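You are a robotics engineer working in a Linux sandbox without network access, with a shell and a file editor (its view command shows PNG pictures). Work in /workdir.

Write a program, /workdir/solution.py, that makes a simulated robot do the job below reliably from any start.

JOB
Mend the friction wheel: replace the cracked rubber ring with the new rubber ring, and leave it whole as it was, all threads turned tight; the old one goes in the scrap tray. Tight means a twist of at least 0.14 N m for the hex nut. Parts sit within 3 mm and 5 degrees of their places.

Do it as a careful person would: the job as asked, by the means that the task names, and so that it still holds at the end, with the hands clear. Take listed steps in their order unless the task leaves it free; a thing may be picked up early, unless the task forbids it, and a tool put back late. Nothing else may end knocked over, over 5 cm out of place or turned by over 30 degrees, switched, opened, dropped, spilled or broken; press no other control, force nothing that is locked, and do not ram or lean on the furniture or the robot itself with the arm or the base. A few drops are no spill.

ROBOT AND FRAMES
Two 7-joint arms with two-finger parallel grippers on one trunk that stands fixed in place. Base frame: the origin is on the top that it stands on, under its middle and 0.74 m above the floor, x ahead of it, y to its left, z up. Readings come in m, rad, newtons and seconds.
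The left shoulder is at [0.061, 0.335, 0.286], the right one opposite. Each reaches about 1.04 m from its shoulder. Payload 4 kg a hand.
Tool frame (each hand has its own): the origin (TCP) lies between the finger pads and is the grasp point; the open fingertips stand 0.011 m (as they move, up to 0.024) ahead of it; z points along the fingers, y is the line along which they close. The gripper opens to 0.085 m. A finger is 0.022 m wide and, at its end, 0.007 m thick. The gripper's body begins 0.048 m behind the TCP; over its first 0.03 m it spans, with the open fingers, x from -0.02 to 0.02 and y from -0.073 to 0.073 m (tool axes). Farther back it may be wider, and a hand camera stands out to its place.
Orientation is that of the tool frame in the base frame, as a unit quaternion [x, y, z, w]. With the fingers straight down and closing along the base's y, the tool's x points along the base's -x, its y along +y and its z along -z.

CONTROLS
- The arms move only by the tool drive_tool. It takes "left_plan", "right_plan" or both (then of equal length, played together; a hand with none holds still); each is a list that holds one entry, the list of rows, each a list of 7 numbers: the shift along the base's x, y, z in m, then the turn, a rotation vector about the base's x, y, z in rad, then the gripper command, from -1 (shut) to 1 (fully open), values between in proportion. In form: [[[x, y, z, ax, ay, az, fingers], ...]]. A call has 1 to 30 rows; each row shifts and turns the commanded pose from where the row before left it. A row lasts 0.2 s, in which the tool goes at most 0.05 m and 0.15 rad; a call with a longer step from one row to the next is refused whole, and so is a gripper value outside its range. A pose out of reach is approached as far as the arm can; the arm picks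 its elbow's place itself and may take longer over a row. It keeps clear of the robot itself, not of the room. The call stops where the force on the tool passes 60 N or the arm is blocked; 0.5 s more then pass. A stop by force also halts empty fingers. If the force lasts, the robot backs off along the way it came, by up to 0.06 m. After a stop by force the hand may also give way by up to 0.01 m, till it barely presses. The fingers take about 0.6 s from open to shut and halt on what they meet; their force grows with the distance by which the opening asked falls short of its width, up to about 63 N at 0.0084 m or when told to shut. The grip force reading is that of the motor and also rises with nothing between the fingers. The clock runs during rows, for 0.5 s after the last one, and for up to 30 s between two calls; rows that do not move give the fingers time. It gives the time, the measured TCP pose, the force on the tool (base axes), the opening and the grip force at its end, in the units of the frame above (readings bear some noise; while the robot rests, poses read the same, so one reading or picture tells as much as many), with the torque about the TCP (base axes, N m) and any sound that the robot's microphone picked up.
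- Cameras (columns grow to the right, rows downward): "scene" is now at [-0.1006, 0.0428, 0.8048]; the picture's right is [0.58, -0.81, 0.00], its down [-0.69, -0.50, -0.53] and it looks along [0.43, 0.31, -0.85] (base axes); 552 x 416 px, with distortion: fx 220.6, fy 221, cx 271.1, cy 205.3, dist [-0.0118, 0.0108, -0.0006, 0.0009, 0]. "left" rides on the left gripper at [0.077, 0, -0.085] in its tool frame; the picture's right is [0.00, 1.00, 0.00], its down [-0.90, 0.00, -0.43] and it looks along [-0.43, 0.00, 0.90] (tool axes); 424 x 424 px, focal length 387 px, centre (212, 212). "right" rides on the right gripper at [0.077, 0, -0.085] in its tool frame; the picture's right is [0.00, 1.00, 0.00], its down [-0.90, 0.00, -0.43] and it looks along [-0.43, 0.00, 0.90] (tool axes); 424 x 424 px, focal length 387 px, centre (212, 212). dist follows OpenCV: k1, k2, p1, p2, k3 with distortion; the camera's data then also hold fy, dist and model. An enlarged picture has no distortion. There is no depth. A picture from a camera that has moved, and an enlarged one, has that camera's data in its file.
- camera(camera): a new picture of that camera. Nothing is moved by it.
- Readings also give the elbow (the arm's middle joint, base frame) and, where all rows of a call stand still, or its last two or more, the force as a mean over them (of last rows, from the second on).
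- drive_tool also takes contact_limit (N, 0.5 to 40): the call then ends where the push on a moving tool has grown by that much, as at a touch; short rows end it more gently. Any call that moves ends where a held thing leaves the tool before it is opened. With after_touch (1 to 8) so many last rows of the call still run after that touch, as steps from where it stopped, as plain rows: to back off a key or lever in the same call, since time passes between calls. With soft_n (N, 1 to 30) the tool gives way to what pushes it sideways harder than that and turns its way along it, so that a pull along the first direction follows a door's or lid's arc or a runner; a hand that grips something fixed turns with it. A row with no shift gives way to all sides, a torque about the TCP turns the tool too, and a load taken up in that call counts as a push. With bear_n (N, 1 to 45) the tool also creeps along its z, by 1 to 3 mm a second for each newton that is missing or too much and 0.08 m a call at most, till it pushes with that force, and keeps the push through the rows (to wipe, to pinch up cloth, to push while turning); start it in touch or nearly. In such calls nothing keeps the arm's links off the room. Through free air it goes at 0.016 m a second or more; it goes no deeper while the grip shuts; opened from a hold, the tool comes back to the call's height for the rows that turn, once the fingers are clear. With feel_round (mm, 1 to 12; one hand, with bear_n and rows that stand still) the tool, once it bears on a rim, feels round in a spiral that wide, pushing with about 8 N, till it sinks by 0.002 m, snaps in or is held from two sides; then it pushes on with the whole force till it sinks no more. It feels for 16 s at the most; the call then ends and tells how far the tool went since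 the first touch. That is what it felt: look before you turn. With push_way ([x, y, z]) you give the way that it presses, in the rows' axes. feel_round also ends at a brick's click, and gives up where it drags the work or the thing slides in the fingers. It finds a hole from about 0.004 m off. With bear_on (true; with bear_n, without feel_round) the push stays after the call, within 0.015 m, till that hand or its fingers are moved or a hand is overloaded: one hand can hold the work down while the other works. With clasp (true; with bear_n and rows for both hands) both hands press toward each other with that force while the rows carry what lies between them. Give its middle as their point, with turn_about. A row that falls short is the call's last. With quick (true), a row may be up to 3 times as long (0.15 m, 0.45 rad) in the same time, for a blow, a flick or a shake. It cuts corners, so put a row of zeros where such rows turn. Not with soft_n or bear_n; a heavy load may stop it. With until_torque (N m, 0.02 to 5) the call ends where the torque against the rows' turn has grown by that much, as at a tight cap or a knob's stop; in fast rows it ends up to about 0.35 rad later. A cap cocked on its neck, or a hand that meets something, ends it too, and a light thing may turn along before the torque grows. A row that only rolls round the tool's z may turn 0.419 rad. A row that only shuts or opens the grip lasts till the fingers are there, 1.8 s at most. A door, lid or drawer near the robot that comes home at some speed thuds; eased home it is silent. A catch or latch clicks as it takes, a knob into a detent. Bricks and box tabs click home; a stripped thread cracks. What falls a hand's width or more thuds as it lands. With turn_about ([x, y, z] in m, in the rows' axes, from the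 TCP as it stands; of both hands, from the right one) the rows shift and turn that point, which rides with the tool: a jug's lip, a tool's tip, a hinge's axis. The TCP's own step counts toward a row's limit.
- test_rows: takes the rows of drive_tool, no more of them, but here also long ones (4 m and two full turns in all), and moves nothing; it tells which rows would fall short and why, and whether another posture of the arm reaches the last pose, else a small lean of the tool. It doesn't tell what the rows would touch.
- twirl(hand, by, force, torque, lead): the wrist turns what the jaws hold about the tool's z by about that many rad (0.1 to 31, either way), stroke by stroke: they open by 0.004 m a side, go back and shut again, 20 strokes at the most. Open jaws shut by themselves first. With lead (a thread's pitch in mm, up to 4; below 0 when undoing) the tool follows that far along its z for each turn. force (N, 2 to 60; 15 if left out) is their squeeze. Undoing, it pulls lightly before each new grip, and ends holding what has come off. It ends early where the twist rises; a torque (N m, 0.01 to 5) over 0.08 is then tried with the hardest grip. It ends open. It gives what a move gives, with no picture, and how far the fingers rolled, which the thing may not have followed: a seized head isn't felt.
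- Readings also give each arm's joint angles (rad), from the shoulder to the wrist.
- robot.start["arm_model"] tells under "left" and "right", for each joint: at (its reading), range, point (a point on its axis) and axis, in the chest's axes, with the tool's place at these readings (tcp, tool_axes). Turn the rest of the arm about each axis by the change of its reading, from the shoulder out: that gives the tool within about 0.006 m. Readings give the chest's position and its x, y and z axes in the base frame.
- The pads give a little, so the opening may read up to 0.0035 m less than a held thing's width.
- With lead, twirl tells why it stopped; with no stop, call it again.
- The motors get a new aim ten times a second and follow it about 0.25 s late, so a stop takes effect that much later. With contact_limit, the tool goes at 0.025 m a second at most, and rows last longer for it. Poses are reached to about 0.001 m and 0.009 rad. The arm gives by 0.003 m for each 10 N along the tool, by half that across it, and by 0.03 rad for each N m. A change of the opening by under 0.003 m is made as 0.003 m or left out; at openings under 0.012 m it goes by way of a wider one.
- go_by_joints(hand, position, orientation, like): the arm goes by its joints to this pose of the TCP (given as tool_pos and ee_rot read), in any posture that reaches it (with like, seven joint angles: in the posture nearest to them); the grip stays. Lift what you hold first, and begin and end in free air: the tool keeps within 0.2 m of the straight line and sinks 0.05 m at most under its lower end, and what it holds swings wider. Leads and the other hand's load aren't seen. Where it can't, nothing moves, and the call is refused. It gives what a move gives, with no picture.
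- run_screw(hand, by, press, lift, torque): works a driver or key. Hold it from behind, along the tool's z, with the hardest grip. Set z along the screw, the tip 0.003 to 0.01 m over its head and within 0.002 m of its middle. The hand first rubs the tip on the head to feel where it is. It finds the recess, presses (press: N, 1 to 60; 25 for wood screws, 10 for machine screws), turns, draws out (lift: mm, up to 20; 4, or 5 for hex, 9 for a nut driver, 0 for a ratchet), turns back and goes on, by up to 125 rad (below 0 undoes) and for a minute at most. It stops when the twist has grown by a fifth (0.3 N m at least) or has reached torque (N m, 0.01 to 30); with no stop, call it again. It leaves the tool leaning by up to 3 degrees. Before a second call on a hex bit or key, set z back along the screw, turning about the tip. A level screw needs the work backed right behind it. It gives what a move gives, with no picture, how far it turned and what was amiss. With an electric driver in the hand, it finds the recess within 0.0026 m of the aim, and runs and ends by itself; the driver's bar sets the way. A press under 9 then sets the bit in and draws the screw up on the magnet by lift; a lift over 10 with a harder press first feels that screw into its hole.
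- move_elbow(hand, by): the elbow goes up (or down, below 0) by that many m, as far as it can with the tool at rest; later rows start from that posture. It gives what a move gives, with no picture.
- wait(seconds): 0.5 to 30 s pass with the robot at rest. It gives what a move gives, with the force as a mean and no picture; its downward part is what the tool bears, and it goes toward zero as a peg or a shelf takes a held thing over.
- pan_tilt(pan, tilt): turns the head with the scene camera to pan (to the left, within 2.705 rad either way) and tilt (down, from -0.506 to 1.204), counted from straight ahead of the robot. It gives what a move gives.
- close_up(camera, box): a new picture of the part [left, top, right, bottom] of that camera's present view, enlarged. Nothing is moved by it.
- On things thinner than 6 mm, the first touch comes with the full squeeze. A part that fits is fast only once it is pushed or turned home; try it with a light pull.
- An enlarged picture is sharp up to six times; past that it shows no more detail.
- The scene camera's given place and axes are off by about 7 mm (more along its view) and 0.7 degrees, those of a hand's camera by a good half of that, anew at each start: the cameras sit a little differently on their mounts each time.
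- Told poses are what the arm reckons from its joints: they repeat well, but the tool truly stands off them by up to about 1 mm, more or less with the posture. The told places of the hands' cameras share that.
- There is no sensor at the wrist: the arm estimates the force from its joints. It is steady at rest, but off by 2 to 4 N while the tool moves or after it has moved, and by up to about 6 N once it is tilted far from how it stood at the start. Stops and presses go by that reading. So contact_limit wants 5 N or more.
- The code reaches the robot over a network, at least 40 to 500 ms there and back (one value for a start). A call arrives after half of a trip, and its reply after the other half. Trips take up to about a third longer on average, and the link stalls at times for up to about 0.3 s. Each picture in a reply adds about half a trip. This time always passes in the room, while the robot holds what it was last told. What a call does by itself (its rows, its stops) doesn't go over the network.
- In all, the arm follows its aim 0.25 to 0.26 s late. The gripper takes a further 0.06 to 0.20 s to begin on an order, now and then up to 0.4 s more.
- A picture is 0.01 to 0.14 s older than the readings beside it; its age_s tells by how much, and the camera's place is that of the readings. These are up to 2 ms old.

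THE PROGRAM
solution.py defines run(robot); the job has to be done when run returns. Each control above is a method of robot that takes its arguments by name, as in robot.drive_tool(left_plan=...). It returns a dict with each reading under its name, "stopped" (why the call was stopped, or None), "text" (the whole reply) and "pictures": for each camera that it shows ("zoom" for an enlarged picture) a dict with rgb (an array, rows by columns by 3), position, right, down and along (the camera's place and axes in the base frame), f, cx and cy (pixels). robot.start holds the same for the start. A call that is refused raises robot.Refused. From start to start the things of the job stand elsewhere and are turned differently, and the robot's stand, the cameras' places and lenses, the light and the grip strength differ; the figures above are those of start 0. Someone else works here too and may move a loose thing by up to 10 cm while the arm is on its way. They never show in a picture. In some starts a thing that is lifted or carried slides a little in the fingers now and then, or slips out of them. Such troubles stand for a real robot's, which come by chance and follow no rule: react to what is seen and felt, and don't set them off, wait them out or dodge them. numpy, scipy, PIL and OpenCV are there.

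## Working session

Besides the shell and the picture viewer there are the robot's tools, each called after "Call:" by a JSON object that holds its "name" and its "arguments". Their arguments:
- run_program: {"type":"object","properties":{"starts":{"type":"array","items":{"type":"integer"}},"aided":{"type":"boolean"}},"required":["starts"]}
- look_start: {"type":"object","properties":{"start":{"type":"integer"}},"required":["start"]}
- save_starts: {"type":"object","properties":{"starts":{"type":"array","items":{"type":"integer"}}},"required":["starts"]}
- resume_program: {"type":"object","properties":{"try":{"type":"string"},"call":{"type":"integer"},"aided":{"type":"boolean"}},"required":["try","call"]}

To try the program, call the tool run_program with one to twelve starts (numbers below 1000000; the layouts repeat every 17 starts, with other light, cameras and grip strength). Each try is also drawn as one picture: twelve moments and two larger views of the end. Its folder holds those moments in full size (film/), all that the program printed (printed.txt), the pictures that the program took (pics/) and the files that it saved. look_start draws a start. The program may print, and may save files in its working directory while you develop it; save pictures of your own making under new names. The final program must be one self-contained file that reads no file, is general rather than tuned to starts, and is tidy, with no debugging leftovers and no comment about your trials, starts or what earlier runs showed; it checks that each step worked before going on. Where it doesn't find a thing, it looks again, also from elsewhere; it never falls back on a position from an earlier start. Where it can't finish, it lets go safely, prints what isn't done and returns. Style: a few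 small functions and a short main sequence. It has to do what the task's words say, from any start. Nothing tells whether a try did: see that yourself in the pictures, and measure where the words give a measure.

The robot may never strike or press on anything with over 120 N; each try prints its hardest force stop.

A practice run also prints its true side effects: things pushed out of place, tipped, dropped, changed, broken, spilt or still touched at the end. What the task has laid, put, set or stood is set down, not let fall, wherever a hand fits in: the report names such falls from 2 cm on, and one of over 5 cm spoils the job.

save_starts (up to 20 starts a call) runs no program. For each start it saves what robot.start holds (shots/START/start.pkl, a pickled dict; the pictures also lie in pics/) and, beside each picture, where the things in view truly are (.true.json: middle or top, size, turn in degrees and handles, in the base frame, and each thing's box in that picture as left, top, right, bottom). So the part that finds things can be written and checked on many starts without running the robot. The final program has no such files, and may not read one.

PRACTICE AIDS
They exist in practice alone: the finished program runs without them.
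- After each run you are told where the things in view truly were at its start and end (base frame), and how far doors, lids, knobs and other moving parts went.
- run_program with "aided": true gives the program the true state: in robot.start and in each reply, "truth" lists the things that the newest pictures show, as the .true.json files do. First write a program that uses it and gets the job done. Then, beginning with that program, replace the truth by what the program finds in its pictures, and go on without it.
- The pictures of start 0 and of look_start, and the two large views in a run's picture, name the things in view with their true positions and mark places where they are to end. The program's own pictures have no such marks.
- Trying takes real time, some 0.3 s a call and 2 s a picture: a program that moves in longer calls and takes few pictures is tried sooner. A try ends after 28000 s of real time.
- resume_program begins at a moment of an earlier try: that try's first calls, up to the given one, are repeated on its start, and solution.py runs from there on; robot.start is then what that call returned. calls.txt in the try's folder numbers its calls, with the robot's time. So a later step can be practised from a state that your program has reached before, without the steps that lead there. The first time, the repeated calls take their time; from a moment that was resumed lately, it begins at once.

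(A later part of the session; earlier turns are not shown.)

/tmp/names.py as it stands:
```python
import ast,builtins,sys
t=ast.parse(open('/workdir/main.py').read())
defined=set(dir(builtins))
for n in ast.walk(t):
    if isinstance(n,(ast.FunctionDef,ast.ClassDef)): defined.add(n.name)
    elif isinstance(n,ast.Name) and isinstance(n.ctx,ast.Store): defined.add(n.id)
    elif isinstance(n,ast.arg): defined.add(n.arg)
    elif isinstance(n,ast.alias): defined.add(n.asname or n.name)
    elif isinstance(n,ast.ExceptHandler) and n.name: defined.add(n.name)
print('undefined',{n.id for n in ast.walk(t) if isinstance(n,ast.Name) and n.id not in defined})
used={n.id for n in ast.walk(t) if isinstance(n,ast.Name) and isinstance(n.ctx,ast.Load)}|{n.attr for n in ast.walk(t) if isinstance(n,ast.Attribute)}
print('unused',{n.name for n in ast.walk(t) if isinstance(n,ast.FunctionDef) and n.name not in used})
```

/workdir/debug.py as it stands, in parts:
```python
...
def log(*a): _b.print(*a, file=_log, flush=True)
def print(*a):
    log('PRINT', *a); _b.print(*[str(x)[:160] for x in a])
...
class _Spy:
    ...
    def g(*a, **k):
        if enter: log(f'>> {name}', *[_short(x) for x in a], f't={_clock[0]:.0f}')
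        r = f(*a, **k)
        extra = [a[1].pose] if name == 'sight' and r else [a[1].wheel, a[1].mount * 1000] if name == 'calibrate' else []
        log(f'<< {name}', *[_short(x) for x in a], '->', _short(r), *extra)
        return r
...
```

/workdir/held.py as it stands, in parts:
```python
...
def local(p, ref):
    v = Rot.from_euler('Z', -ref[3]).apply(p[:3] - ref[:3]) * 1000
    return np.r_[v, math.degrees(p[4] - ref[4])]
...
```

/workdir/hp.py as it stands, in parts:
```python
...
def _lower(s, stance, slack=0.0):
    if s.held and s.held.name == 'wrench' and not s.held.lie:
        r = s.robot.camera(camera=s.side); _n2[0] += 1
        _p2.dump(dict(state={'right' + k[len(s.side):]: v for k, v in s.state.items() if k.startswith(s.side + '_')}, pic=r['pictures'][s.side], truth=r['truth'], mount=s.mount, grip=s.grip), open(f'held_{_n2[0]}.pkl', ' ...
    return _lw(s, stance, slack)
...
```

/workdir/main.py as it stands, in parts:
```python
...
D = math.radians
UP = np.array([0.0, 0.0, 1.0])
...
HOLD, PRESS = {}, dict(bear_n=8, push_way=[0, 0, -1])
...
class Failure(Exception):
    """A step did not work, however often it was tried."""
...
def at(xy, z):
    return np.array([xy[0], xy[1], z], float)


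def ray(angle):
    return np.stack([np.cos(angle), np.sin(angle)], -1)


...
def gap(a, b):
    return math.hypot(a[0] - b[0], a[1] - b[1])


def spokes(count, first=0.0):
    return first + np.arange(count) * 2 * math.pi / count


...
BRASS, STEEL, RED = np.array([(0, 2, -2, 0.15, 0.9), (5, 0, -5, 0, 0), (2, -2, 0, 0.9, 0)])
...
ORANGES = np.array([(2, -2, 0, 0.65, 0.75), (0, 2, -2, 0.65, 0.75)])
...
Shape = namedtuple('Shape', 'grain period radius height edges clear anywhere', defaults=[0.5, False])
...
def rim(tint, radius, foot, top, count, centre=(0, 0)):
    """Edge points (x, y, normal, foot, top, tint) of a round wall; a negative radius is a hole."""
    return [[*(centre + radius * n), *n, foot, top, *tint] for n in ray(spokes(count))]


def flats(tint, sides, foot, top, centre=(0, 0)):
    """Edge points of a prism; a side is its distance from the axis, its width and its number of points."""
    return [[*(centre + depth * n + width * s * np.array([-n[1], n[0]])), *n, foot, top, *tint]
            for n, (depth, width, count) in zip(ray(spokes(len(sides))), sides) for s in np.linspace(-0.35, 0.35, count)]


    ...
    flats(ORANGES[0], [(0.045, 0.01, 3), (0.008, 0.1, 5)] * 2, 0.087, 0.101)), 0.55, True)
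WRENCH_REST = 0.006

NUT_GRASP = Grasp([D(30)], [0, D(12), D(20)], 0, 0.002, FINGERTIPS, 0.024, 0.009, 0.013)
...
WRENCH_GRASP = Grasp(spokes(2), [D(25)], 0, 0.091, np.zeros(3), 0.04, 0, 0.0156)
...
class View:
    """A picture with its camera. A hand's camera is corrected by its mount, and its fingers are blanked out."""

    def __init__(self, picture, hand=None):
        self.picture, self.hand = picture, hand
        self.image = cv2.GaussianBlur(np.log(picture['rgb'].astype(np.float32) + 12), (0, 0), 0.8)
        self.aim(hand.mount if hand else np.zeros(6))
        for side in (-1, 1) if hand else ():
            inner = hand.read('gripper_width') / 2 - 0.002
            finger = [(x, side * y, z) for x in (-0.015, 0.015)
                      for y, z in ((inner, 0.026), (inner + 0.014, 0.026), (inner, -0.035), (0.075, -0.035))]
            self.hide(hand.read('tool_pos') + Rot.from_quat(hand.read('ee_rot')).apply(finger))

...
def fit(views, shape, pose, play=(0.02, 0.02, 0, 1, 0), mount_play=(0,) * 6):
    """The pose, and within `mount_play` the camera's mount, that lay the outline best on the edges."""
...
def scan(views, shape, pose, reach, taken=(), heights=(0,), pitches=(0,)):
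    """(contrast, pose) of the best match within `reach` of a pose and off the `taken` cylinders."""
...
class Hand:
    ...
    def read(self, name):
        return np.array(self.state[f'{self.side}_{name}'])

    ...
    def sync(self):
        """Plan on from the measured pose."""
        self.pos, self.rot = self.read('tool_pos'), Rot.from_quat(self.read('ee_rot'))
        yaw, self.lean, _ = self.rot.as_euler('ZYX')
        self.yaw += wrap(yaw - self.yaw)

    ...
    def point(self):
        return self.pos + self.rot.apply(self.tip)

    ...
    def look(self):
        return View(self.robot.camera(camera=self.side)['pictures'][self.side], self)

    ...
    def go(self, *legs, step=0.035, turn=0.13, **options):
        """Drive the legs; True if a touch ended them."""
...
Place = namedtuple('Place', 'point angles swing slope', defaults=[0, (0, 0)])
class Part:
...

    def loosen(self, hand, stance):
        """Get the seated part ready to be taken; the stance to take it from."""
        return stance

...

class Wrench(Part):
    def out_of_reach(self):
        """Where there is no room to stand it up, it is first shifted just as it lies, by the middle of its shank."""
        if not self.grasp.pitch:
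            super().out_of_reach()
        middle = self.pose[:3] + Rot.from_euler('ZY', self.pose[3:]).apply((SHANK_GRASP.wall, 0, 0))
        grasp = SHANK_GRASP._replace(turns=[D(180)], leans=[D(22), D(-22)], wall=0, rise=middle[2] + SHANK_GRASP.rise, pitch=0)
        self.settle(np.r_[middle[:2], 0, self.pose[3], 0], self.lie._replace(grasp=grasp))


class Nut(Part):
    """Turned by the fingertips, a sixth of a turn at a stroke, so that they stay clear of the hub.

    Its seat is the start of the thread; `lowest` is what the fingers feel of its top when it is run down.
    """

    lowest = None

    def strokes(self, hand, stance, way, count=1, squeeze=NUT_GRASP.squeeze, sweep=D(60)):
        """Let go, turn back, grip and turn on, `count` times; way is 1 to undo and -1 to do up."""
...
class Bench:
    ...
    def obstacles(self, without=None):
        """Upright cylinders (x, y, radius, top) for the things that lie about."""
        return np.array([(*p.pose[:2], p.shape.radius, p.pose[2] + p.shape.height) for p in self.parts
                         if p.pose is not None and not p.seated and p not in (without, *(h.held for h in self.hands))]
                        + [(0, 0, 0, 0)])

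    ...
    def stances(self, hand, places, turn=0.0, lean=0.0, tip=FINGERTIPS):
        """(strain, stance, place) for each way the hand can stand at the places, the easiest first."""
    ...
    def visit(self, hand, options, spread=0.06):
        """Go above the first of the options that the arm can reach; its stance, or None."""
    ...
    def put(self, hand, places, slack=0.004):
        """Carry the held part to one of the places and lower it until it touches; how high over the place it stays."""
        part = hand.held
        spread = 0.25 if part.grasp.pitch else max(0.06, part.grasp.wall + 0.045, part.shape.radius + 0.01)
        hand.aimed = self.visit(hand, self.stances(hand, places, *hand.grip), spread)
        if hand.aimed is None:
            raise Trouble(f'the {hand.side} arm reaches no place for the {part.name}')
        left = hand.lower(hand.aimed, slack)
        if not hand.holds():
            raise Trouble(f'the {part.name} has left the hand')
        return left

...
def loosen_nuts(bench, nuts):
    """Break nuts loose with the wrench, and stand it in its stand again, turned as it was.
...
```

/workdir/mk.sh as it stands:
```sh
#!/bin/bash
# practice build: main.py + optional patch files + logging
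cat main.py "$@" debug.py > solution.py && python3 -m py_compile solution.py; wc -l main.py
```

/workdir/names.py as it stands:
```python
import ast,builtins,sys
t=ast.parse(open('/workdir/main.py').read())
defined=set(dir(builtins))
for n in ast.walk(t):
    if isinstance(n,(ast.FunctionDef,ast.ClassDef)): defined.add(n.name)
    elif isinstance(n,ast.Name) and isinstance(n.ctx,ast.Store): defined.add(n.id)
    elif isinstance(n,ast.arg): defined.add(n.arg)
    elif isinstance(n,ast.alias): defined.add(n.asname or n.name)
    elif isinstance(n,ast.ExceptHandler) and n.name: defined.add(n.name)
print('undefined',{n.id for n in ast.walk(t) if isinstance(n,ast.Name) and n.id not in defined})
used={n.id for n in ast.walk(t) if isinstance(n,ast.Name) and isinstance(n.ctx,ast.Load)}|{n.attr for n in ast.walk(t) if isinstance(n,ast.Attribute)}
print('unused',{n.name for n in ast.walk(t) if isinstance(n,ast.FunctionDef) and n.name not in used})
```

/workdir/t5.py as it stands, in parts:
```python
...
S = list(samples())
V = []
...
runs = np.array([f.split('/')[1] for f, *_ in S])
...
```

```bash
cd /workdir && cat slipw.py && cat debug.py | head -70 && cat runs/074_start389/printed.txt | head -30
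```

```text
SLIP = dict(wrench=1, most=1)
def run(robot):
    bench = Bench(robot)
    try:
        bench.survey(); bench.find_seats(); loosen_nuts(bench, bench.nuts)
        print('loose')
    except (Trouble, Failure) as trouble:
        print('FAILED', trouble)
    bench.withdraw()


# ======== practice logging (not part of the final program)
import builtins as _b, traceback as _tb, time as _time, pickle as _pk
np.set_printoptions(precision=4, suppress=True, linewidth=220)
_log = open('log.txt', 'w')
def log(*a): _b.print(*a, file=_log, flush=True)
def print(*a):
    log('PRINT', *a); _b.print(*[str(x)[:160] for x in a])
_T = {}; _views = []; _clock = [0]
class _Spy:
    def __init__(s, robot): s._r = robot; s.start = robot.start; s.Refused = robot.Refused; s.n = 0; s.tests = 0
    def __getattr__(s, name):
        def call(**k):
            try: r = _maybe_slip(s, name, k) or getattr(s._r, name)(**k)
            except s.Refused as e:
                log('   REFUSED', name, str(e)[:200]); raise
            s.n += 1
            if name == 'test_rows':
                s.tests += 1
                if 'fall short' in r['text']: log('   test:', r['text'][r['text'].find('fall short'):][:130])
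            elif name == 'camera':
                log(f'   #{s.n} camera', k['camera'], *[(t['name'][:7], t.get('centre'), t['yaw'], t.get('tilt')) for t in r.get('truth', []) if t['name'] not in ('scrap', 'leaflet') and _T.get((t['name'], str(t.get('centre')))) != (t['yaw'], t.get('tilt'))])
                for t in r.get('truth', []): _seen.append(t)
                for t in r.get('truth', []): _T[t['name'], str(t.get('centre'))] = (t['yaw'], t.get('tilt'))
            else:
                side = k.get('hand') or ('left' if 'left_plan' in k else 'right'); H = _H[side]; _clock[0] = r['clock']
                R = Rot.from_quat(r[side + '_ee_rot']); y, l, _ = R.as_euler('ZYX', degrees=True)
                opts = ' '.join(f'{a}={b}' for a, b in k.items() if a in ('contact_limit', 'bear_n', 'feel_round', 'quick'))
                snd = [x for x in r['text'].split('\n') if 'sound' in x.lower() or 'heard' in x.lower()]
                log(f"   #{s.n} {name[:5]} {side[0]} t={r['clock']:.0f} tip", np.array(r[side + '_tool_pos']) + R.apply(H.tip), f"y{y:.0f} l{l:.0f} w{r[side + '_gripper_width']:.4f} g{r[side + '_grasp_force']:.0f} F",
                    np.round(r[side + '_force']).astype(int), 'q', np.round(r[side + '_joint angles'], 1)[[0, 1, 2, 6]], opts, (r['stopped'] or '')[:70], *snd)
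            return r
        return call
_H = {}
def _short(x):
    if isinstance(x, Part): return x.name
    if isinstance(x, Hand): return x.side
    if isinstance(x, Stance): return f'{x.point} y{math.degrees(x.yaw):.0f} l{math.degrees(x.lean):.0f}'
    if isinstance(x, tuple): return '(' + ' '.join(_short(y) for y in x) + ')'
    if isinstance(x, float): return f'{x:.4f}'
    if isinstance(x, (bool, int, np.bool_, np.ndarray, type(None))): return str(x)
    return ''
def _wrap(owner, name, enter=False):
    f = getattr(owner, name) if owner else globals()[name]
    def g(*a, **k):
        if enter: log(f'>> {name}', *[_short(x) for x in a], f't={_clock[0]:.0f}')
        r = f(*a, **k)
        extra = [a[1].pose] if name == 'sight' and r else [a[1].wheel, a[1].mount * 1000] if name == 'calibrate' else []
        log(f'<< {name}', *[_short(x) for x in a], '->', _short(r), *extra)
        return r
    setattr(owner, name, g) if owner else globals().__setitem__(name, g)
for _n in ('sight', 'calibrate', 'choose_grip', 'put', 'release'): _wrap(Bench, _n)
for _n in ('find', 'take', 'set_aside', 'search', 'bring', 'park', 'recover'): _wrap(Bench, _n, True)
for _n in ('detach', 'attach', 'spin'): _wrap(Nut, _n, True)
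_wrap(Nut, 'feel_top'); _wrap(Part, 'attach', True)
_fa = Nut.feel_axis
def _fa2(s, hand, stance):
    b = s.seat.point.copy(); _fa(s, hand, stance); log('<< feel_axis', b, '->', s.seat.point)
Nut.feel_axis = _fa2
_tg = Nut.tighten
def _tg2(s, hand, stance):
    _tg(s, hand, stance)
Nut.tighten = _tg2
_wrap(None, 'break_loose', True)
_hi = Hand.__init__
def _hinit(s, robot, side): _H[side] = s; _hi(s, robot, side)
Hand.__init__ = _hinit
_run = run
def run(robot):
No view from there: the right arm stopped: stopped in row 16 (right hand): the arm was blocked (hand on something outside); the commanded pose is now the measured one
No view from there: the right arm stopped: stopped in row 16 (right hand): the arm was blocked (hand on something outside); the commanded pose is now the measured one
No view from there: the left arm stopped: out of reach
Giving up (the wrench is not to be found). Not done: take the wheel apart, change the ring, put the wheel together, tighten the nuts
```

```bash
cd /workdir && python3 - <<'EOF'
s = open('main.py').read()
s = s.replace('''WRENCH_REST = 0.006
''', '''HANDLE = Shape(0.002, D(10), 0.045, 0, np.array(
    flats(ORANGES[0], [(0.043, 0.012, 4), (0.0071, 0.11, 8)] * 2, -0.009, 0.009)), 0.42, True)
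WRENCH_REST = 0.006
''')
s = s.replace('''and its fingers are blanked out."""''', '''and its empty fingers are blanked out."""''')
s = s.replace('''for side in (-1, 1) if hand else ():''', '''for side in (-1, 1) if hand and not hand.held else ():''')
s = s.replace('''    def loosen(self, hand, stance):
        """Get the seated''', '''    def has_slid(self, hand):
        """True if the held part is seen to have moved between the fingers; the hand's grip then allows for that."""

    def loosen(self, hand, stance):
        """Get the seated''')
s = s.replace('''class Wrench(Part):
''', '''class Wrench(Part):
    def has_slid(self, hand):
        if self.grasp is not WRENCH_GRASP:
            return False
        hand.sync()
        (turn, lean, tip), views = hand.grip, [hand.look()]
        score, pose = scan(views, HANDLE, np.r_[hand.pos, hand.yaw, 0], 0.012, (),
                           np.arange(-0.014, 0.005, 0.002), np.arange(-0.63, 0.64, 0.07))
        for _ in range(2):
            pose = fit(views, HANDLE, pose, (0.02, 0.02, 0.02, 0, 0.3))
        socket = pose[:3] - Rot.from_euler('ZY', pose[3:]).apply(UP * WRENCH_GRASP.rise)
        off = (socket - hand.point) / (0.006, 0.006, 0.002)
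        if score < HANDLE.clear or np.linalg.norm(off) < 1:
            return False
        x, _, z = hand.rot.inv().apply(socket - hand.pos)
        hand.grip = turn, np.clip(hand.lean - pose[4], 0, D(40)), np.array([x, tip[1], z])
        return True

''')
s = s.replace('''        hand.aimed = self.visit(hand, self.stances(hand, places, *hand.grip), spread)
        if hand.aimed is None:''', '''        hand.aimed = self.visit(hand, self.stances(hand, places, *hand.grip), spread)
        if hand.aimed and part.has_slid(hand):
            hand.aimed = self.visit(hand, self.stances(hand, places, *hand.grip), spread)
        if hand.aimed is None:''')
open('main.py', 'w').write(s)
EOF
cat > tilt.py <<'EOF'


import pickle as _p2
_n2 = [0]; _hs = Wrench.has_slid
def _has_slid(s, hand):
    hand.sync(); r = hand.robot.camera(camera=hand.side); _n2[0] += 1; g = hand.grip
    _p2.dump(dict(state={'right' + k[len(hand.side):]: v for k, v in hand.state.items() if k.startswith(hand.side + '_')}, pic=r['pictures'][hand.side], truth=r['truth'], mount=hand.mount, grip=hand.grip), open(f'held_{_n2[0]}.pkl', 'wb'))
    out = _hs(s, hand)
    log('SLID', out, math.degrees(g[1]), g[2], '->', math.degrees(hand.grip[1]), hand.grip[2])
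    return out
Wrench.has_slid = _has_slid
_bl = break_loose; _rng = np.random.default_rng()
def break_loose(bench, hand, k):
    sign, d = _rng.choice([0, 1]), _rng.uniform(0.005, 0.03)
    log('TILT', sign, d)
    places = [Place(at(hand.wheel[:2] + 0.095 * ray(a), 0.036), [a + sign * math.pi - hand.grip[0]]) for a in spokes(24)]
    things = bench.obstacles(bench.wheel)
    places = [p for p in places if all(gap(p.point, t) > t[2] + 0.02 for t in things if t[3] > 0.02) and gap(p.point, hand.shoulder) > 0.16]
    try:
        bench.put(hand, places, 0)
        v = hand.wheel[:2] - hand.aimed.point[:2]; v = at(v / np.linalg.norm(v), 0); p = hand.point
        hand.go(dict(point=p + v * (0.022 + d)), HOLD, step=0.005)
        hand.go(dict(point=p), dict(point=p + UP * 0.05), HOLD)
    except Trouble as t:
        log('TILT failed', t)
    return _bl(bench, hand, k)


def take_the_wheel_apart(bench):
    loosen_nuts(bench, bench.nuts)
    raise Failure('ENOUGH')
EOF
./mk.sh tilt.py && python3 names.py
```

```text
1296 main.py
undefined set()
unused {'run', '__init__'}
```

Call:
{"name": "run_program", "arguments": {"starts": [372,373,374,376,380,384], "aided": true}}

```text
start 372: the program ran to its end; ended at 389 s after 168 calls; force stops 0; side effects: none; picture: runs/076_start372/film.png
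truly, at the start (base frame, m): new rubber ring middle [0.316, -0.381, 0.007], turned -159.0 degrees; side plate middle [0.2, -0.27, 0.056], turned 90.0 degrees; cracked rubber ring middle [0.2, -0.27, 0.04], turned 90.0 degrees; scrap top [0.17, 0.054, 0.004], turned 93.0 degrees
truly, at the end (base frame, m): new rubber ring middle [0.316, -0.381, 0.007], turned -159.0 degrees; side plate middle [0.2, -0.27, 0.056], turned 90.0 degrees; hex nut middle [0.165, -0.27, 0.055], turned -160.0 degrees; hex nut middle [0.217, -0.3, 0.055], turned 177.0 degrees; hex nut middle [0.217, -0.24, 0.055], turned 141.0 degrees; cracked rubber ring middle [0.199, -0.271, 0.04], turned 90.0 degrees; scrap top [0.17, 0.054, 0.004], turned 93.0 degrees; scrap tray middle [0.17, 0.054, 0.015], turned 93.0 degrees
Trying again: the right arm reaches no place for the wrench
Giving up (ENOUGH). Not done: take the wheel apart, change the ring, put the wheel together, tighten the nuts

start 373: the program ran to its end; ended at 167 s after 83 calls; force stops 0; side effects: none; picture: runs/076_start373/film.png
truly, at the start (base frame, m): new rubber ring middle [0.217, -0.371, 0.007], turned -150.0 degrees; side plate middle [0.2, -0.22, 0.056], turned 90.0 degrees; cracked rubber ring middle [0.2, -0.22, 0.04], turned 90.0 degrees; scrap top [0.31, 0.041, 0.004], turned 84.0 degrees; scrap tray middle [0.31, 0.041, 0.015], turned 84.0 degrees; socket wrench middle [0.133, 0.011, 0.057], turned 101.0 degrees
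truly, at the end (base frame, m): new rubber ring middle [0.217, -0.371, 0.007], turned -150.0 degrees; side plate middle [0.2, -0.22, 0.056], turned 90.0 degrees; hex nut middle [0.165, -0.22, 0.055], turned 156.0 degrees; hex nut middle [0.217, -0.25, 0.055], turned 137.0 degrees; hex nut middle [0.217, -0.19, 0.055], turned 156.0 degrees; cracked rubber ring middle [0.2, -0.22, 0.04], turned 90.0 degrees; scrap top [0.31, 0.041, 0.004], turned 84.0 degrees; scrap tray middle [0.31, 0.041, 0.015], turned 84.0 degrees; socket wrench middle [0.133, 0.01, 0.057], turned 101.0 degrees; wrench stand middle [0.133, 0.011, 0.019], turned 101.0 degrees
Giving up (ENOUGH). Not done: take the wheel apart, change the ring, put the wheel together, tighten the nuts

start 374: the program ran to its end; ended at 277 s after 126 calls; force stops 0; side effects: none; picture: runs/076_start374/film.png
truly, at the start (base frame, m): new rubber ring middle [0.259, 0.083, 0.007], turned 17.0 degrees; side plate middle [0.2, 0.28, 0.056], turned 90.0 degrees; cracked rubber ring middle [0.2, 0.28, 0.04], turned 90.0 degrees; scrap tray middle [0.24, 0.617, 0.015], turned 74.0 degrees; wrench stand middle [0.073, 0.467, 0.019], turned 85.0 degrees
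truly, at the end (base frame, m): new rubber ring middle [0.259, 0.083, 0.007], turned 17.0 degrees; side plate middle [0.2, 0.28, 0.056], turned 90.0 degrees; hex nut middle [0.165, 0.28, 0.055], turned 138.0 degrees; hex nut middle [0.218, 0.25, 0.055], turned 138.0 degrees; hex nut middle [0.218, 0.31, 0.055], turned 158.0 degrees; cracked rubber ring middle [0.199, 0.279, 0.04], turned 90.0 degrees; scrap top [0.24, 0.617, 0.004], turned 74.0 degrees; scrap tray middle [0.24, 0.617, 0.015], turned 74.0 degrees; socket wrench middle [0.073, 0.467, 0.057], turned 85.0 degrees; wrench stand middle [0.073, 0.467, 0.019], turned 85.0 degrees
Giving up (ENOUGH). Not done: take the wheel apart, change the ring, put the wheel together, tighten the nuts

start 376: the program ran to its end; ended at 137 s after 79 calls; force stops 0; side effects: none; picture: runs/076_start376/film.png
truly, at the start (base frame, m): new rubber ring middle [0.248, -0.514, 0.007], turned 108.0 degrees; side plate middle [0.2, -0.32, 0.056], turned 90.0 degrees; hex nut middle [0.165, -0.32, 0.055], turned 90.0 degrees; hex nut middle [0.217, -0.35, 0.055], turned 90.0 degrees; cracked rubber ring middle [0.2, -0.32, 0.04], turned 90.0 degrees; scrap top [0.278, -0.074, 0.004], turned 113.0 degrees; scrap tray middle [0.278, -0.074, 0.015], turned 113.0 degrees
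truly, at the end (base frame, m): new rubber ring middle [0.248, -0.514, 0.007], turned 108.0 degrees; side plate middle [0.2, -0.32, 0.056], turned 90.0 degrees; hex nut middle [0.165, -0.32, 0.055], turned -180.0 degrees; hex nut middle [0.217, -0.35, 0.055], turned 160.0 degrees; hex nut middle [0.217, -0.29, 0.055], turned -180.0 degrees; cracked rubber ring middle [0.2, -0.32, 0.04], turned 90.0 degrees; scrap top [0.278, -0.074, 0.004], turned 113.0 degrees
Giving up (ENOUGH). Not done: take the wheel apart, change the ring, put the wheel together, tighten the nuts

start 380: the program ran to its end; ended at 314 s after 151 calls; force stops 0; side effects: none; picture: runs/076_start380/film.png
truly, at the start (base frame, m): new rubber ring middle [0.315, 0.055, 0.007], turned 58.0 degrees; side plate middle [0.15, 0.13, 0.056], turned 90.0 degrees; cracked rubber ring middle [0.15, 0.13, 0.04], turned 90.0 degrees; scrap top [0.234, 0.346, 0.004], turned 86.0 degrees; scrap tray middle [0.234, 0.346, 0.015], turned 86.0 degrees
truly, at the end (base frame, m): new rubber ring middle [0.315, 0.055, 0.007], turned 58.0 degrees; side plate middle [0.15, 0.13, 0.056], turned 90.0 degrees; cracked rubber ring middle [0.151, 0.13, 0.04], turned 90.0 degrees; scrap top [0.234, 0.346, 0.004], turned 86.0 degrees; scrap tray middle [0.234, 0.346, 0.015], turned 86.0 degrees
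Trying again: the left arm reaches no place for the wrench
Giving up (ENOUGH). Not done: take the wheel apart, change the ring, put the wheel together, tighten the nuts

start 384: the program ran to its end; ended at 181 s after 98 calls; force stops 0; side effects: none; picture: runs/076_start384/film.png
truly, at the start (base frame, m): new rubber ring middle [0.208, 0.237, 0.007], turned 96.0 degrees; side plate middle [0.15, 0.07, 0.056], turned -90.0 degrees; cracked rubber ring middle [0.15, 0.07, 0.04], turned -90.0 degrees; scrap top [0.07, -0.179, 0.004], turned -88.0 degrees; leaflet middle [0.449, 0.082, 0.133], turned -88.0 degrees; auger grease tin middle [0.579, 0.53, 0.463], turned -89.0 degrees; socket wrench middle [0.255, -0.139, 0.057], turned -63.0 degrees; gearbox oil bottle middle [0.579, 0.4, 0.528], turned -107.0 degrees; wrench stand middle [0.255, -0.139, 0.019], turned -63.0 degrees; scrap tray middle [0.07, -0.179, 0.015], turned -88.0 degrees
truly, at the end (base frame, m): new rubber ring middle [0.208, 0.237, 0.007], turned 96.0 degrees; side plate middle [0.15, 0.07, 0.056], turned -90.0 degrees; cracked rubber ring middle [0.15, 0.068, 0.04], turned -90.0 degrees; scrap top [0.07, -0.179, 0.004], turned -88.0 degrees; socket wrench middle [0.256, -0.138, 0.057], turned -63.0 degrees; wrench stand middle [0.255, -0.139, 0.019], turned -63.0 degrees; auger grease tin middle [0.579, 0.53, 0.463], turned -89.0 degrees; scrap tray middle [0.07, -0.179, 0.015], turned -88.0 degrees; chute slick can middle [0.579, -0.45, 0.514], turned -106.0 degrees; gearbox oil bottle middle [0.579, 0.4, 0.528], turned -107.0 degrees; leaflet middle [0.449, 0.082, 0.133], turned -88.0 degrees
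Giving up (ENOUGH). Not done: take the wheel apart, change the ring, put the wheel together, tighten the nuts
```

```bash
cd /workdir && for d in runs/076_*; do echo $d; grep -E "SLID|TILT|<< put|<< break|PRINT|>> take|>> search" $d/log.txt | cut -c1-110 | awk '{printf "%s\n", $0}' | sed 's/<< put.* -> /put /' | head -48 | tr '\n' ';' | sed 's/SLID False[^;]*;/. /g; s/ \+/ /g' | cut -c1-1500; echo; done; cat > t6.py <<'EOF'
from t5 import *
for v, (f, d, h, nominal, true) in zip(V, S):
    if '076' not in f: continue
    pos = h.read('tool_pos')
    s, p = scan([v], HANDLE, np.r_[pos, nominal[3], 0], 0.012, (), np.arange(-0.014, 0.005, 0.002), np.arange(-0.63, 0.64, 0.07))
    for _ in range(2): p = fit([v], HANDLE, p, (0.02, 0.02, 0.02, 0, 0.3))
    p = np.r_[p[:3] - Rot.from_euler('ZY', p[3:]).apply(UP * 0.091), p[3:]]
    print(f[14:-4], '%.2f' % s, 'true', local(true, nominal), '%.0f' % math.degrees(true[4]), 'err', local(p, nominal) - local(true, nominal))
EOF
python3 t6.py
```

```text
runs/076_start372
>> take right wrench 3.1416 0.4363 [ 0.0683 -0.1617 0.006 ] y119 l25 t=51;TILT 0 0.021089084036257033;. put 0.0002;SLID True 25.0 [ 0.0383 -0. 0.082 ] -> 27.98884905863779 [ 0.043 -0. 0.0775];put 0.0003;<< break_loose right 0 -> True;TILT 0 0.02466709479153581;. put -0.0002;SLID True 27.98884905863779 [ 0.043 -0. 0.0775] -> 34.00649776796096 [ 0.0484 -0. 0.0746];put 0.0009;<< break_loose right 1 -> True;TILT 0 0.0273589288285814;SLID True 34.00649776796096 [ 0.0484 -0. 0.0746] -> 40.0 [ 0.066 -0. 0.071];put 0.0004;SLID True 40.0 [ 0.066 -0. 0.071] -> 40.0 [ 0.0817 -0. 0.0644];put -0.0035;<< break_loose right 2 -> False;PRINT Trying again: the right arm reaches no place for the wrench;SLID True 40.0 [ 0.0817 -0. 0.0644] -> 40.0 [ 0.0739 -0. 0.0752];put -0.0126;>> search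 wrench t=188;>> take left wrench 0.0000 -1.1345 [ 0.3292 -0.204 0.0073] y-60 l1 t=243;. put 0.0005;>> search wrench t=279;>> take right wrench 3.1416 0.4363 [ 0.3404 -0.2201 0. ] y119 l25 t=310;TILT 1 0.026488637184815114;TILT failed the right arm reaches no place for the wrench;. put -0.0000;<< break_loose right 2 -> True;. put -0.0001;PRINT Giving up (ENOUGH). Not done: take the wheel apart, change the ring, put the wheel together, tighten the;

runs/076_start373
>> take right wrench 3.1416 0.4363 [0.1182 0.0018 0.006 ] y100 l25 t=52;>> take right wrench 3.1416 0.4363 [0.1346 0.0111 0.006 ] y101 l25 t=56;TILT 1 0.024622933307873403;TILT failed the right arm reaches no place for the wrench;. put 0.0000;<< break_loose right 0 -> True;TILT 1 0.012969988662355166;TILT failed the right arm reaches no place for the wrench;. put 0.0003;<< break_loose right 1 -> True;TILT 1 0.02944272923871038;TILT failed the right arm reaches no place for the wrench;. put 0.0002;<< break_loose right 2 -> True;. put 0.0028;PRINT Giving up (ENOUGH). Not done: take the wheel apart, change the ring, put the wheel together, tighten the;

runs/076_start374
>> take left wrench 0.0000 0.4363 [0.0721 0.4668 0.006 ] y84 l25 t=71;TILT 0 0.02104434708979633;SLID True 25.0 [ 0.0387 -0. 0.0826] -> 25.23458898144345 [ 0.0362 -0. 0.0812];put 0.0001;. put 0.0020;<< break_loose left 0 -> False;SLID True 25.23458898144345 [ 0.0362 -0. 0.0812] -> 29.556034887325833 [ 0.0419 -0. 0.0797];put 0.0009;>> take left wrench 0.0000 0.4363 [0.0733 0.4679 0.006 ] y85 l25 t=170;TILT 0 0.006588543800430084;SLID True 25.0 [ 0.0382 -0. 0.0826] -> 25.142797331896055 [ 0.0364 -0. 0.0812];put -0.0000;. put 0.0009;<< break_loose left 0 -> True;TILT 1 0.006098185129372173;TILT failed the left arm reaches no place for the wrench;.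 put 0.0008;<< break_loose left 1 -> True;TILT 1 0.021604782226607756;TILT failed the left arm reaches no place for the wrench;. put 0.0006;<< break_loose left 2 -> True;. put 0.0023;PRINT Giving up (ENOUGH). Not done: take the wheel apart, change the ring, put the wheel together, tighten the;

runs/076_start376
>> take right wrench 3.1416 0.4363 [ 0.0697 -0.1522 0.006 ] y108 l25 t=50;>> take right wrench 3.1416 0.4363 [ 0.0747 -0.1676 0.006 ] y108 l25 t=55;TILT 1 0.020001091225255254;TILT failed the right arm reaches no place for the wrench;SLID True 25.0 [ 0.0385 -0. 0.0828] -> 25.3033740695559 [ 0.0349 -0. 0.082 ];put 0.0008;<< break_loose right 0 -> True;TILT 1 0.011797388298175827;TILT failed the right arm reaches no place for the wrench;. put 0.0008;<< break_loose right 1 -> True;TILT 1 0.01608396456311432;TILT failed the right arm reaches no place for the wrench;. put 0.0012;<< break_loose right 2 -> True;SLID True 25.3033740695559 [ 0.0349 -0. 0.082 ] -> 24.309854279149583 [ 0.0377 -0. 0.0849];put 0.0016;PRINT Giving up (ENOUGH). Not done: take the wheel apart, change the ring, put the wheel together, tighten the;

runs/076_start380
>> take left wrench 0.0000 0.4363 [-0.0078 0.1933 0.006 ] y-91 l25 t=64;>> take left wrench 0.0000 0.4363 [0.0026 0.1996 0.006 ] y-93 l25 t=70;TILT 1 0.026550943931477226;. put 0.0002;SLID True 25.0 [ 0.0381 -0. 0.0816] -> 14.784735529623928 [ 0.0208 -0. 0.0861];put 0.0023;<< break_loose left 0 -> True;TILT 1 0.019480467218400962;. put 0.0004;SLID True 14.784735529623928 [ 0.0208 -0. 0.0861] -> 7.724611666740951 [ 0.0122 -0. 0.0875];put 0.0029;<< break_loose left 1 -> True;TILT 0 0.008024759627365464;SLID True 7.724611666740951 [ 0.0122 -0. 0.0875] -> 3.9419737290797645 [ 0.0067 -0. 0.0872];put 0.0004;. put 0.0038;<< break_loose left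 2 -> True;PRINT Trying again: the left arm reaches no place for the wrench;. put 0.0039;>> take left wrench 0.0000 0.4363 [ 0.1613 -0.0216 0. ] y-61 l25 t=286;. put 0.0001;PRINT Giving up (ENOUGH). Not done: take the wheel apart, change the ring, put the wheel together, tighten the;

runs/076_start384
>> take left wrench 0.0000 0.4363 [ 0.251 -0.1371 0.006 ] y-61 l25 t=64;TILT 1 0.01341810195720652;. put 0.0003;. put -0.0008;<< break_loose left 0 -> True;TILT 1 0.013535011232250475;. put -0.0006;. put -0.0008;<< break_loose left 1 -> True;TILT 1 0.02500393559968076;. put -0.0001;SLID True 25.0 [ 0.0381 -0. 0.0828] -> 19.934740840898037 [ 0.0297 -0. 0.0852];put 0.0021;<< break_loose left 2 -> True;. put 0.0018;PRINT Giving up (ENOUGH). Not done: take the wheel apart, change the ring, put the wheel together, tighten the;

372/held_1 0.62 true [1.1 0.4 0.2 0.1] 0 err [-1.6 -1.2  1.3 -0.4]
372/held_2 0.60 true [ 6.3  0.7  1.5 -3. ] -3 err [-1.1 -0.5  1.3 -0. ]
372/held_3 0.58 true [-1.6 -0.  -0.7  1.1] 1 err [-2.4 -0.9  0.8 -0.8]
372/held_4 0.54 true [ 9.3 -0.  -0.  -5.9] -6 err [-2.1 -1.   0.1 -0.4]
372/held_5 0.51 true [ 3.5  0.3 -0.4 -0.1] 0 err [-4.9 -1.   1.   0.2]
372/held_6 0.46 true [10.6  0.2 10.8 -8.1] -8 err [  5.1  -0.4 -16.1  -3.3]
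372/held_7 0.49 true [-6.6  0.1 16.  -7.7] -8 err [ -8.8   0.3 -20.1  -3.8]
372/held_8 0.79 true [-0.7  0.4  0.2  0.6] 1 err [-17.5  -0.7  10.4  12.1]
372/held_9 0.62 true [ 1.3 -0.2  0.4  0. ] 0 err [ 0.8 -0.3  1.1 -0.7]
372/held_10 0.60 true [1.3 0.3 0.3 0.1] 0 err [-2.   0.4  1.1 -0.9]
373/held_1 0.63 true [-0.6  1.2 -0.   0. ] 0 err [ 0.1  0.1  1.3 -0.4]
373/held_2 0.62 true [ 0.1  0.9  0.2 -0.2] 0 err [ 0.2 -0.   1.1 -0.3]
373/held_3 0.61 true [ 0.   1.2  0.2 -0.2] 0 err [-0.6 -0.2  1.2 -0.2]
373/held_4 0.69 true [-0.2  0.8 -1.7  0.1] 0 err [-1.1 -2.   0.3 -0.1]
374/held_1 0.68 true [-0.9  0.1  0.6 -0.1] 0 err [-0.8  0.8  1.7 -0.1]
374/held_2 0.63 true [ 7.4  0.5 -1.3 -3.9] -4 err [-5.4 -0.9 -0.3  0.2]
374/held_3 0.64 true [ 8.5 -0.7 -1.2 -4.3] -4 err [-2.7  0.1  0.1 -0. ]
374/held_4 0.70 true [-0.1  0.1  0.5 -0.1] 0 err [-1.   1.1  1.5 -0. ]
374/held_5 0.63 true [ 0.3  0.7 -1.6  0. ] 0 err [-2.6 -0.6  0.6  0. ]
374/held_6 0.64 true [ 1.1  0.2 -1.2  0.1] 0 err [-2.2  0.   0.3 -0.6]
374/held_7 0.64 true [ 1.1  0.5 -1.7  0.1] 0 err [-3.3 -1.1  1.  -0. ]
374/held_8 0.70 true [ 0.9 -0.5 -1.5 -0. ] 0 err [ 0.4 -0.   0.5 -0.5]
376/held_1 0.59 true [-0.6  0.5  1.1 -0.1] 0 err [-2.1 -0.2  1.2 -0.3]
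376/held_2 0.58 true [ 2.9  0.7 -1.3 -0.2] 0 err [-2.6 -1.   0.9 -0.2]
376/held_3 0.62 true [ 2.5  0.3 -2.3  0. ] 0 err [-4.3 -0.9  1.6  0.4]
376/held_4 0.66 true [-0.9 -0.2 -4.9  2.3] 2 err [ 2.7 -0.3  1.4 -1.4]
380/held_1 0.61 true [-1.1  0.2  0.7  0.9] 1 err [ 16.4   1.1  -4.8 -11.1]
380/held_2 0.56 true [-14.2   0.    1.3   8.7] 9 err [-3.5  0.8  2.2  1.6]
380/held_3 0.63 true [ 3.1  0.2 -2.1 -1. ] -1 err [-4.7 -0.1  0.7  1.2]
380/held_4 0.63 true [-11.6   0.3  -1.4   8.1] 8 err [ 3.4  0.2  2.4 -1.2]
380/held_5 0.65 true [-0.6  0.  -2.2  0. ] 0 err [-4.6 -0.8  3.2  3.6]
380/held_6 0.64 true [ 3.8  0.2 -3.6 -3.2] -3 err [-3.   0.5  2.9  2.1]
380/held_7 0.66 true [ 4.2  0.4 -2.6 -2.9] -3 err [-0.2 -0.2  2.7  0.7]
380/held_8 0.60 true [-0.1 -0.1  0.8  0.2] 0 err [-1.2  0.5  0.5 -0.7]
384/held_1 0.62 true [ 1.4 -0.9 -0.2 -0.1] 0 err [-1.6  0.3  1.  -0.7]
384/held_2 0.64 true [ 0.8 -0.7 -0.2  0.3] 0 err [-0.9 -0.4  1.2 -1.1]
384/held_3 0.65 true [ 1.6 -0.8 -0.3 -0.1] 0 err [-1.7 -0.1  1.5 -0.8]
384/held_4 0.65 true [ 1.9 -0.  -0.1 -0.4] 0 err [-2.1 -0.6  1.2 -0.4]
384/held_5 0.63 true [ 1.5 -0.5  0.3 -0.1] 0 err [-0.7  0.4  0.9 -0.9]
384/held_6 0.68 true [-10.   -0.1  -0.1   6.9] 7 err [ 1.8 -0.4  1.5 -1.9]
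384/held_7 0.68 true [-0.6 -0.6 -1.4  1.6] 2 err [ 0.8  0.5  1.1 -1.6]
```

```bash
cd /workdir && cat > t7.py <<'EOF'
from t5 import *
good = [i for i, s in enumerate(S) if not any(k in s[0] for k in ('076_start372/held_6', '076_start372/held_7', '076_start372/held_8'))]
def shape2(hh, half, L, zc, rc, n):
    cone = [e for e in rim(STEEL, rc, zc, zc, n) if e[2] > -0.3] if n else []
    return Shape(0.002, D(10), 0.045, 0, np.array(flats(ORANGES[0], [(L, 0.012, 4), (half, 0.11, 8)] * 2, -hh, hh) + cone), 0.5, True)
def est2(v, h, nominal, sh):
    s, p = scan([v], sh, np.r_[h.read('tool_pos'), nominal[3], 0], 0.008, (), np.arange(-0.012, 0.005, 0.002), np.arange(-0.4, 0.41, 0.02))
    for _ in range(1): p = fit([v], sh, p, (0.02, 0.02, 0.02, 0, 0.3))
    return s, np.r_[p[:3] - Rot.from_euler('ZY', p[3:]).apply(UP * 0.091), p[3:]]
def ev2(a):
    sh = shape2(*a); E = []; sc = []
    for i in good:
        v, (f, d, h, nominal, true) = V[i], S[i]
        s, p = est2(v, h, nominal, sh); E.append(local(p, nominal) - local(true, nominal)); sc.append(s)
    E = np.array(E); rr = runs[good]
    R = np.concatenate([E[rr == r] - np.median(E[rr == r], axis=0) for r in set(rr)])
    return a, min(sc), np.median(E, axis=0), E.std(axis=0), R.std(axis=0), np.abs(E - np.median(E, axis=0)).max(axis=0)
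if __name__ == '__main__':
    opts = eval(sys.argv[1])
    with Pool(2) as p:
        for r in p.imap(ev2, opts): print(r[0], '%.2f' % r[1], 'bias', r[2], 'sd', r[3], 'in', r[4], 'max', r[5])
EOF
time python3 t7.py "[(0.0095, 0.0072, 0.043, zc, rc, 20) for zc in (-0.072, -0.069, -0.066, -0.063) for rc in (0.0095,)] + [(0.0095, 0.0072, 0.043, 0, 0, 0), (0.0095, 0.0072, 0.043, -0.067, 0.0105, 20)]"
```

```text
(0.0095, 0.0072, 0.043, -0.072, 0.0095, 20) 0.48 bias [-2.8 -0.1  0.  -0.5] sd [6.  1.1 0.9 2.9] in [5.4 0.8 0.8 2.6] max [46.8  2.6  4.2 20.7]
(0.0095, 0.0072, 0.043, -0.069, 0.0095, 20) 0.46 bias [ 0.4 -0.1  0.6 -1.6] sd [4.3 1.  0.7 2.3] in [3.7 0.8 0.6 1.9] max [22.4  2.6  3.2 11.5]
(0.0095, 0.0072, 0.043, -0.066, 0.0095, 20) 0.47 bias [ 4.1 -0.1  0.8 -2.9] sd [5.8 1.  1.3 3.3] in [4.9 0.8 1.1 2.9] max [22.2  2.6  7.  15.9]
(0.0095, 0.0072, 0.043, -0.063, 0.0095, 20) 0.45 bias [ 7.7 -0.   0.6 -4.6] sd [6.6 1.1 1.8 3.8] in [5.9 0.8 1.6 3.3] max [21.9  2.5  7.3 13.1]
(0.0095, 0.0072, 0.043, 0, 0, 0) 0.51 bias [-2.6 -0.2  0.1 -0.4] sd [4.7 1.1 0.7 2.4] in [4.5 0.8 0.7 2.3] max [38.6  2.6  3.9 20.5]
(0.0095, 0.0072, 0.043, -0.067, 0.0105, 20) 0.44 bias [ 1.  -0.1  0.5 -1.8] sd [2.8 1.1 0.9 1.5] in [2.3 0.8 0.8 1.2] max [19.8  2.6  8.2 10.3]
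real	1m5.579s
user	2m1.787s
sys	0m0.246s
```

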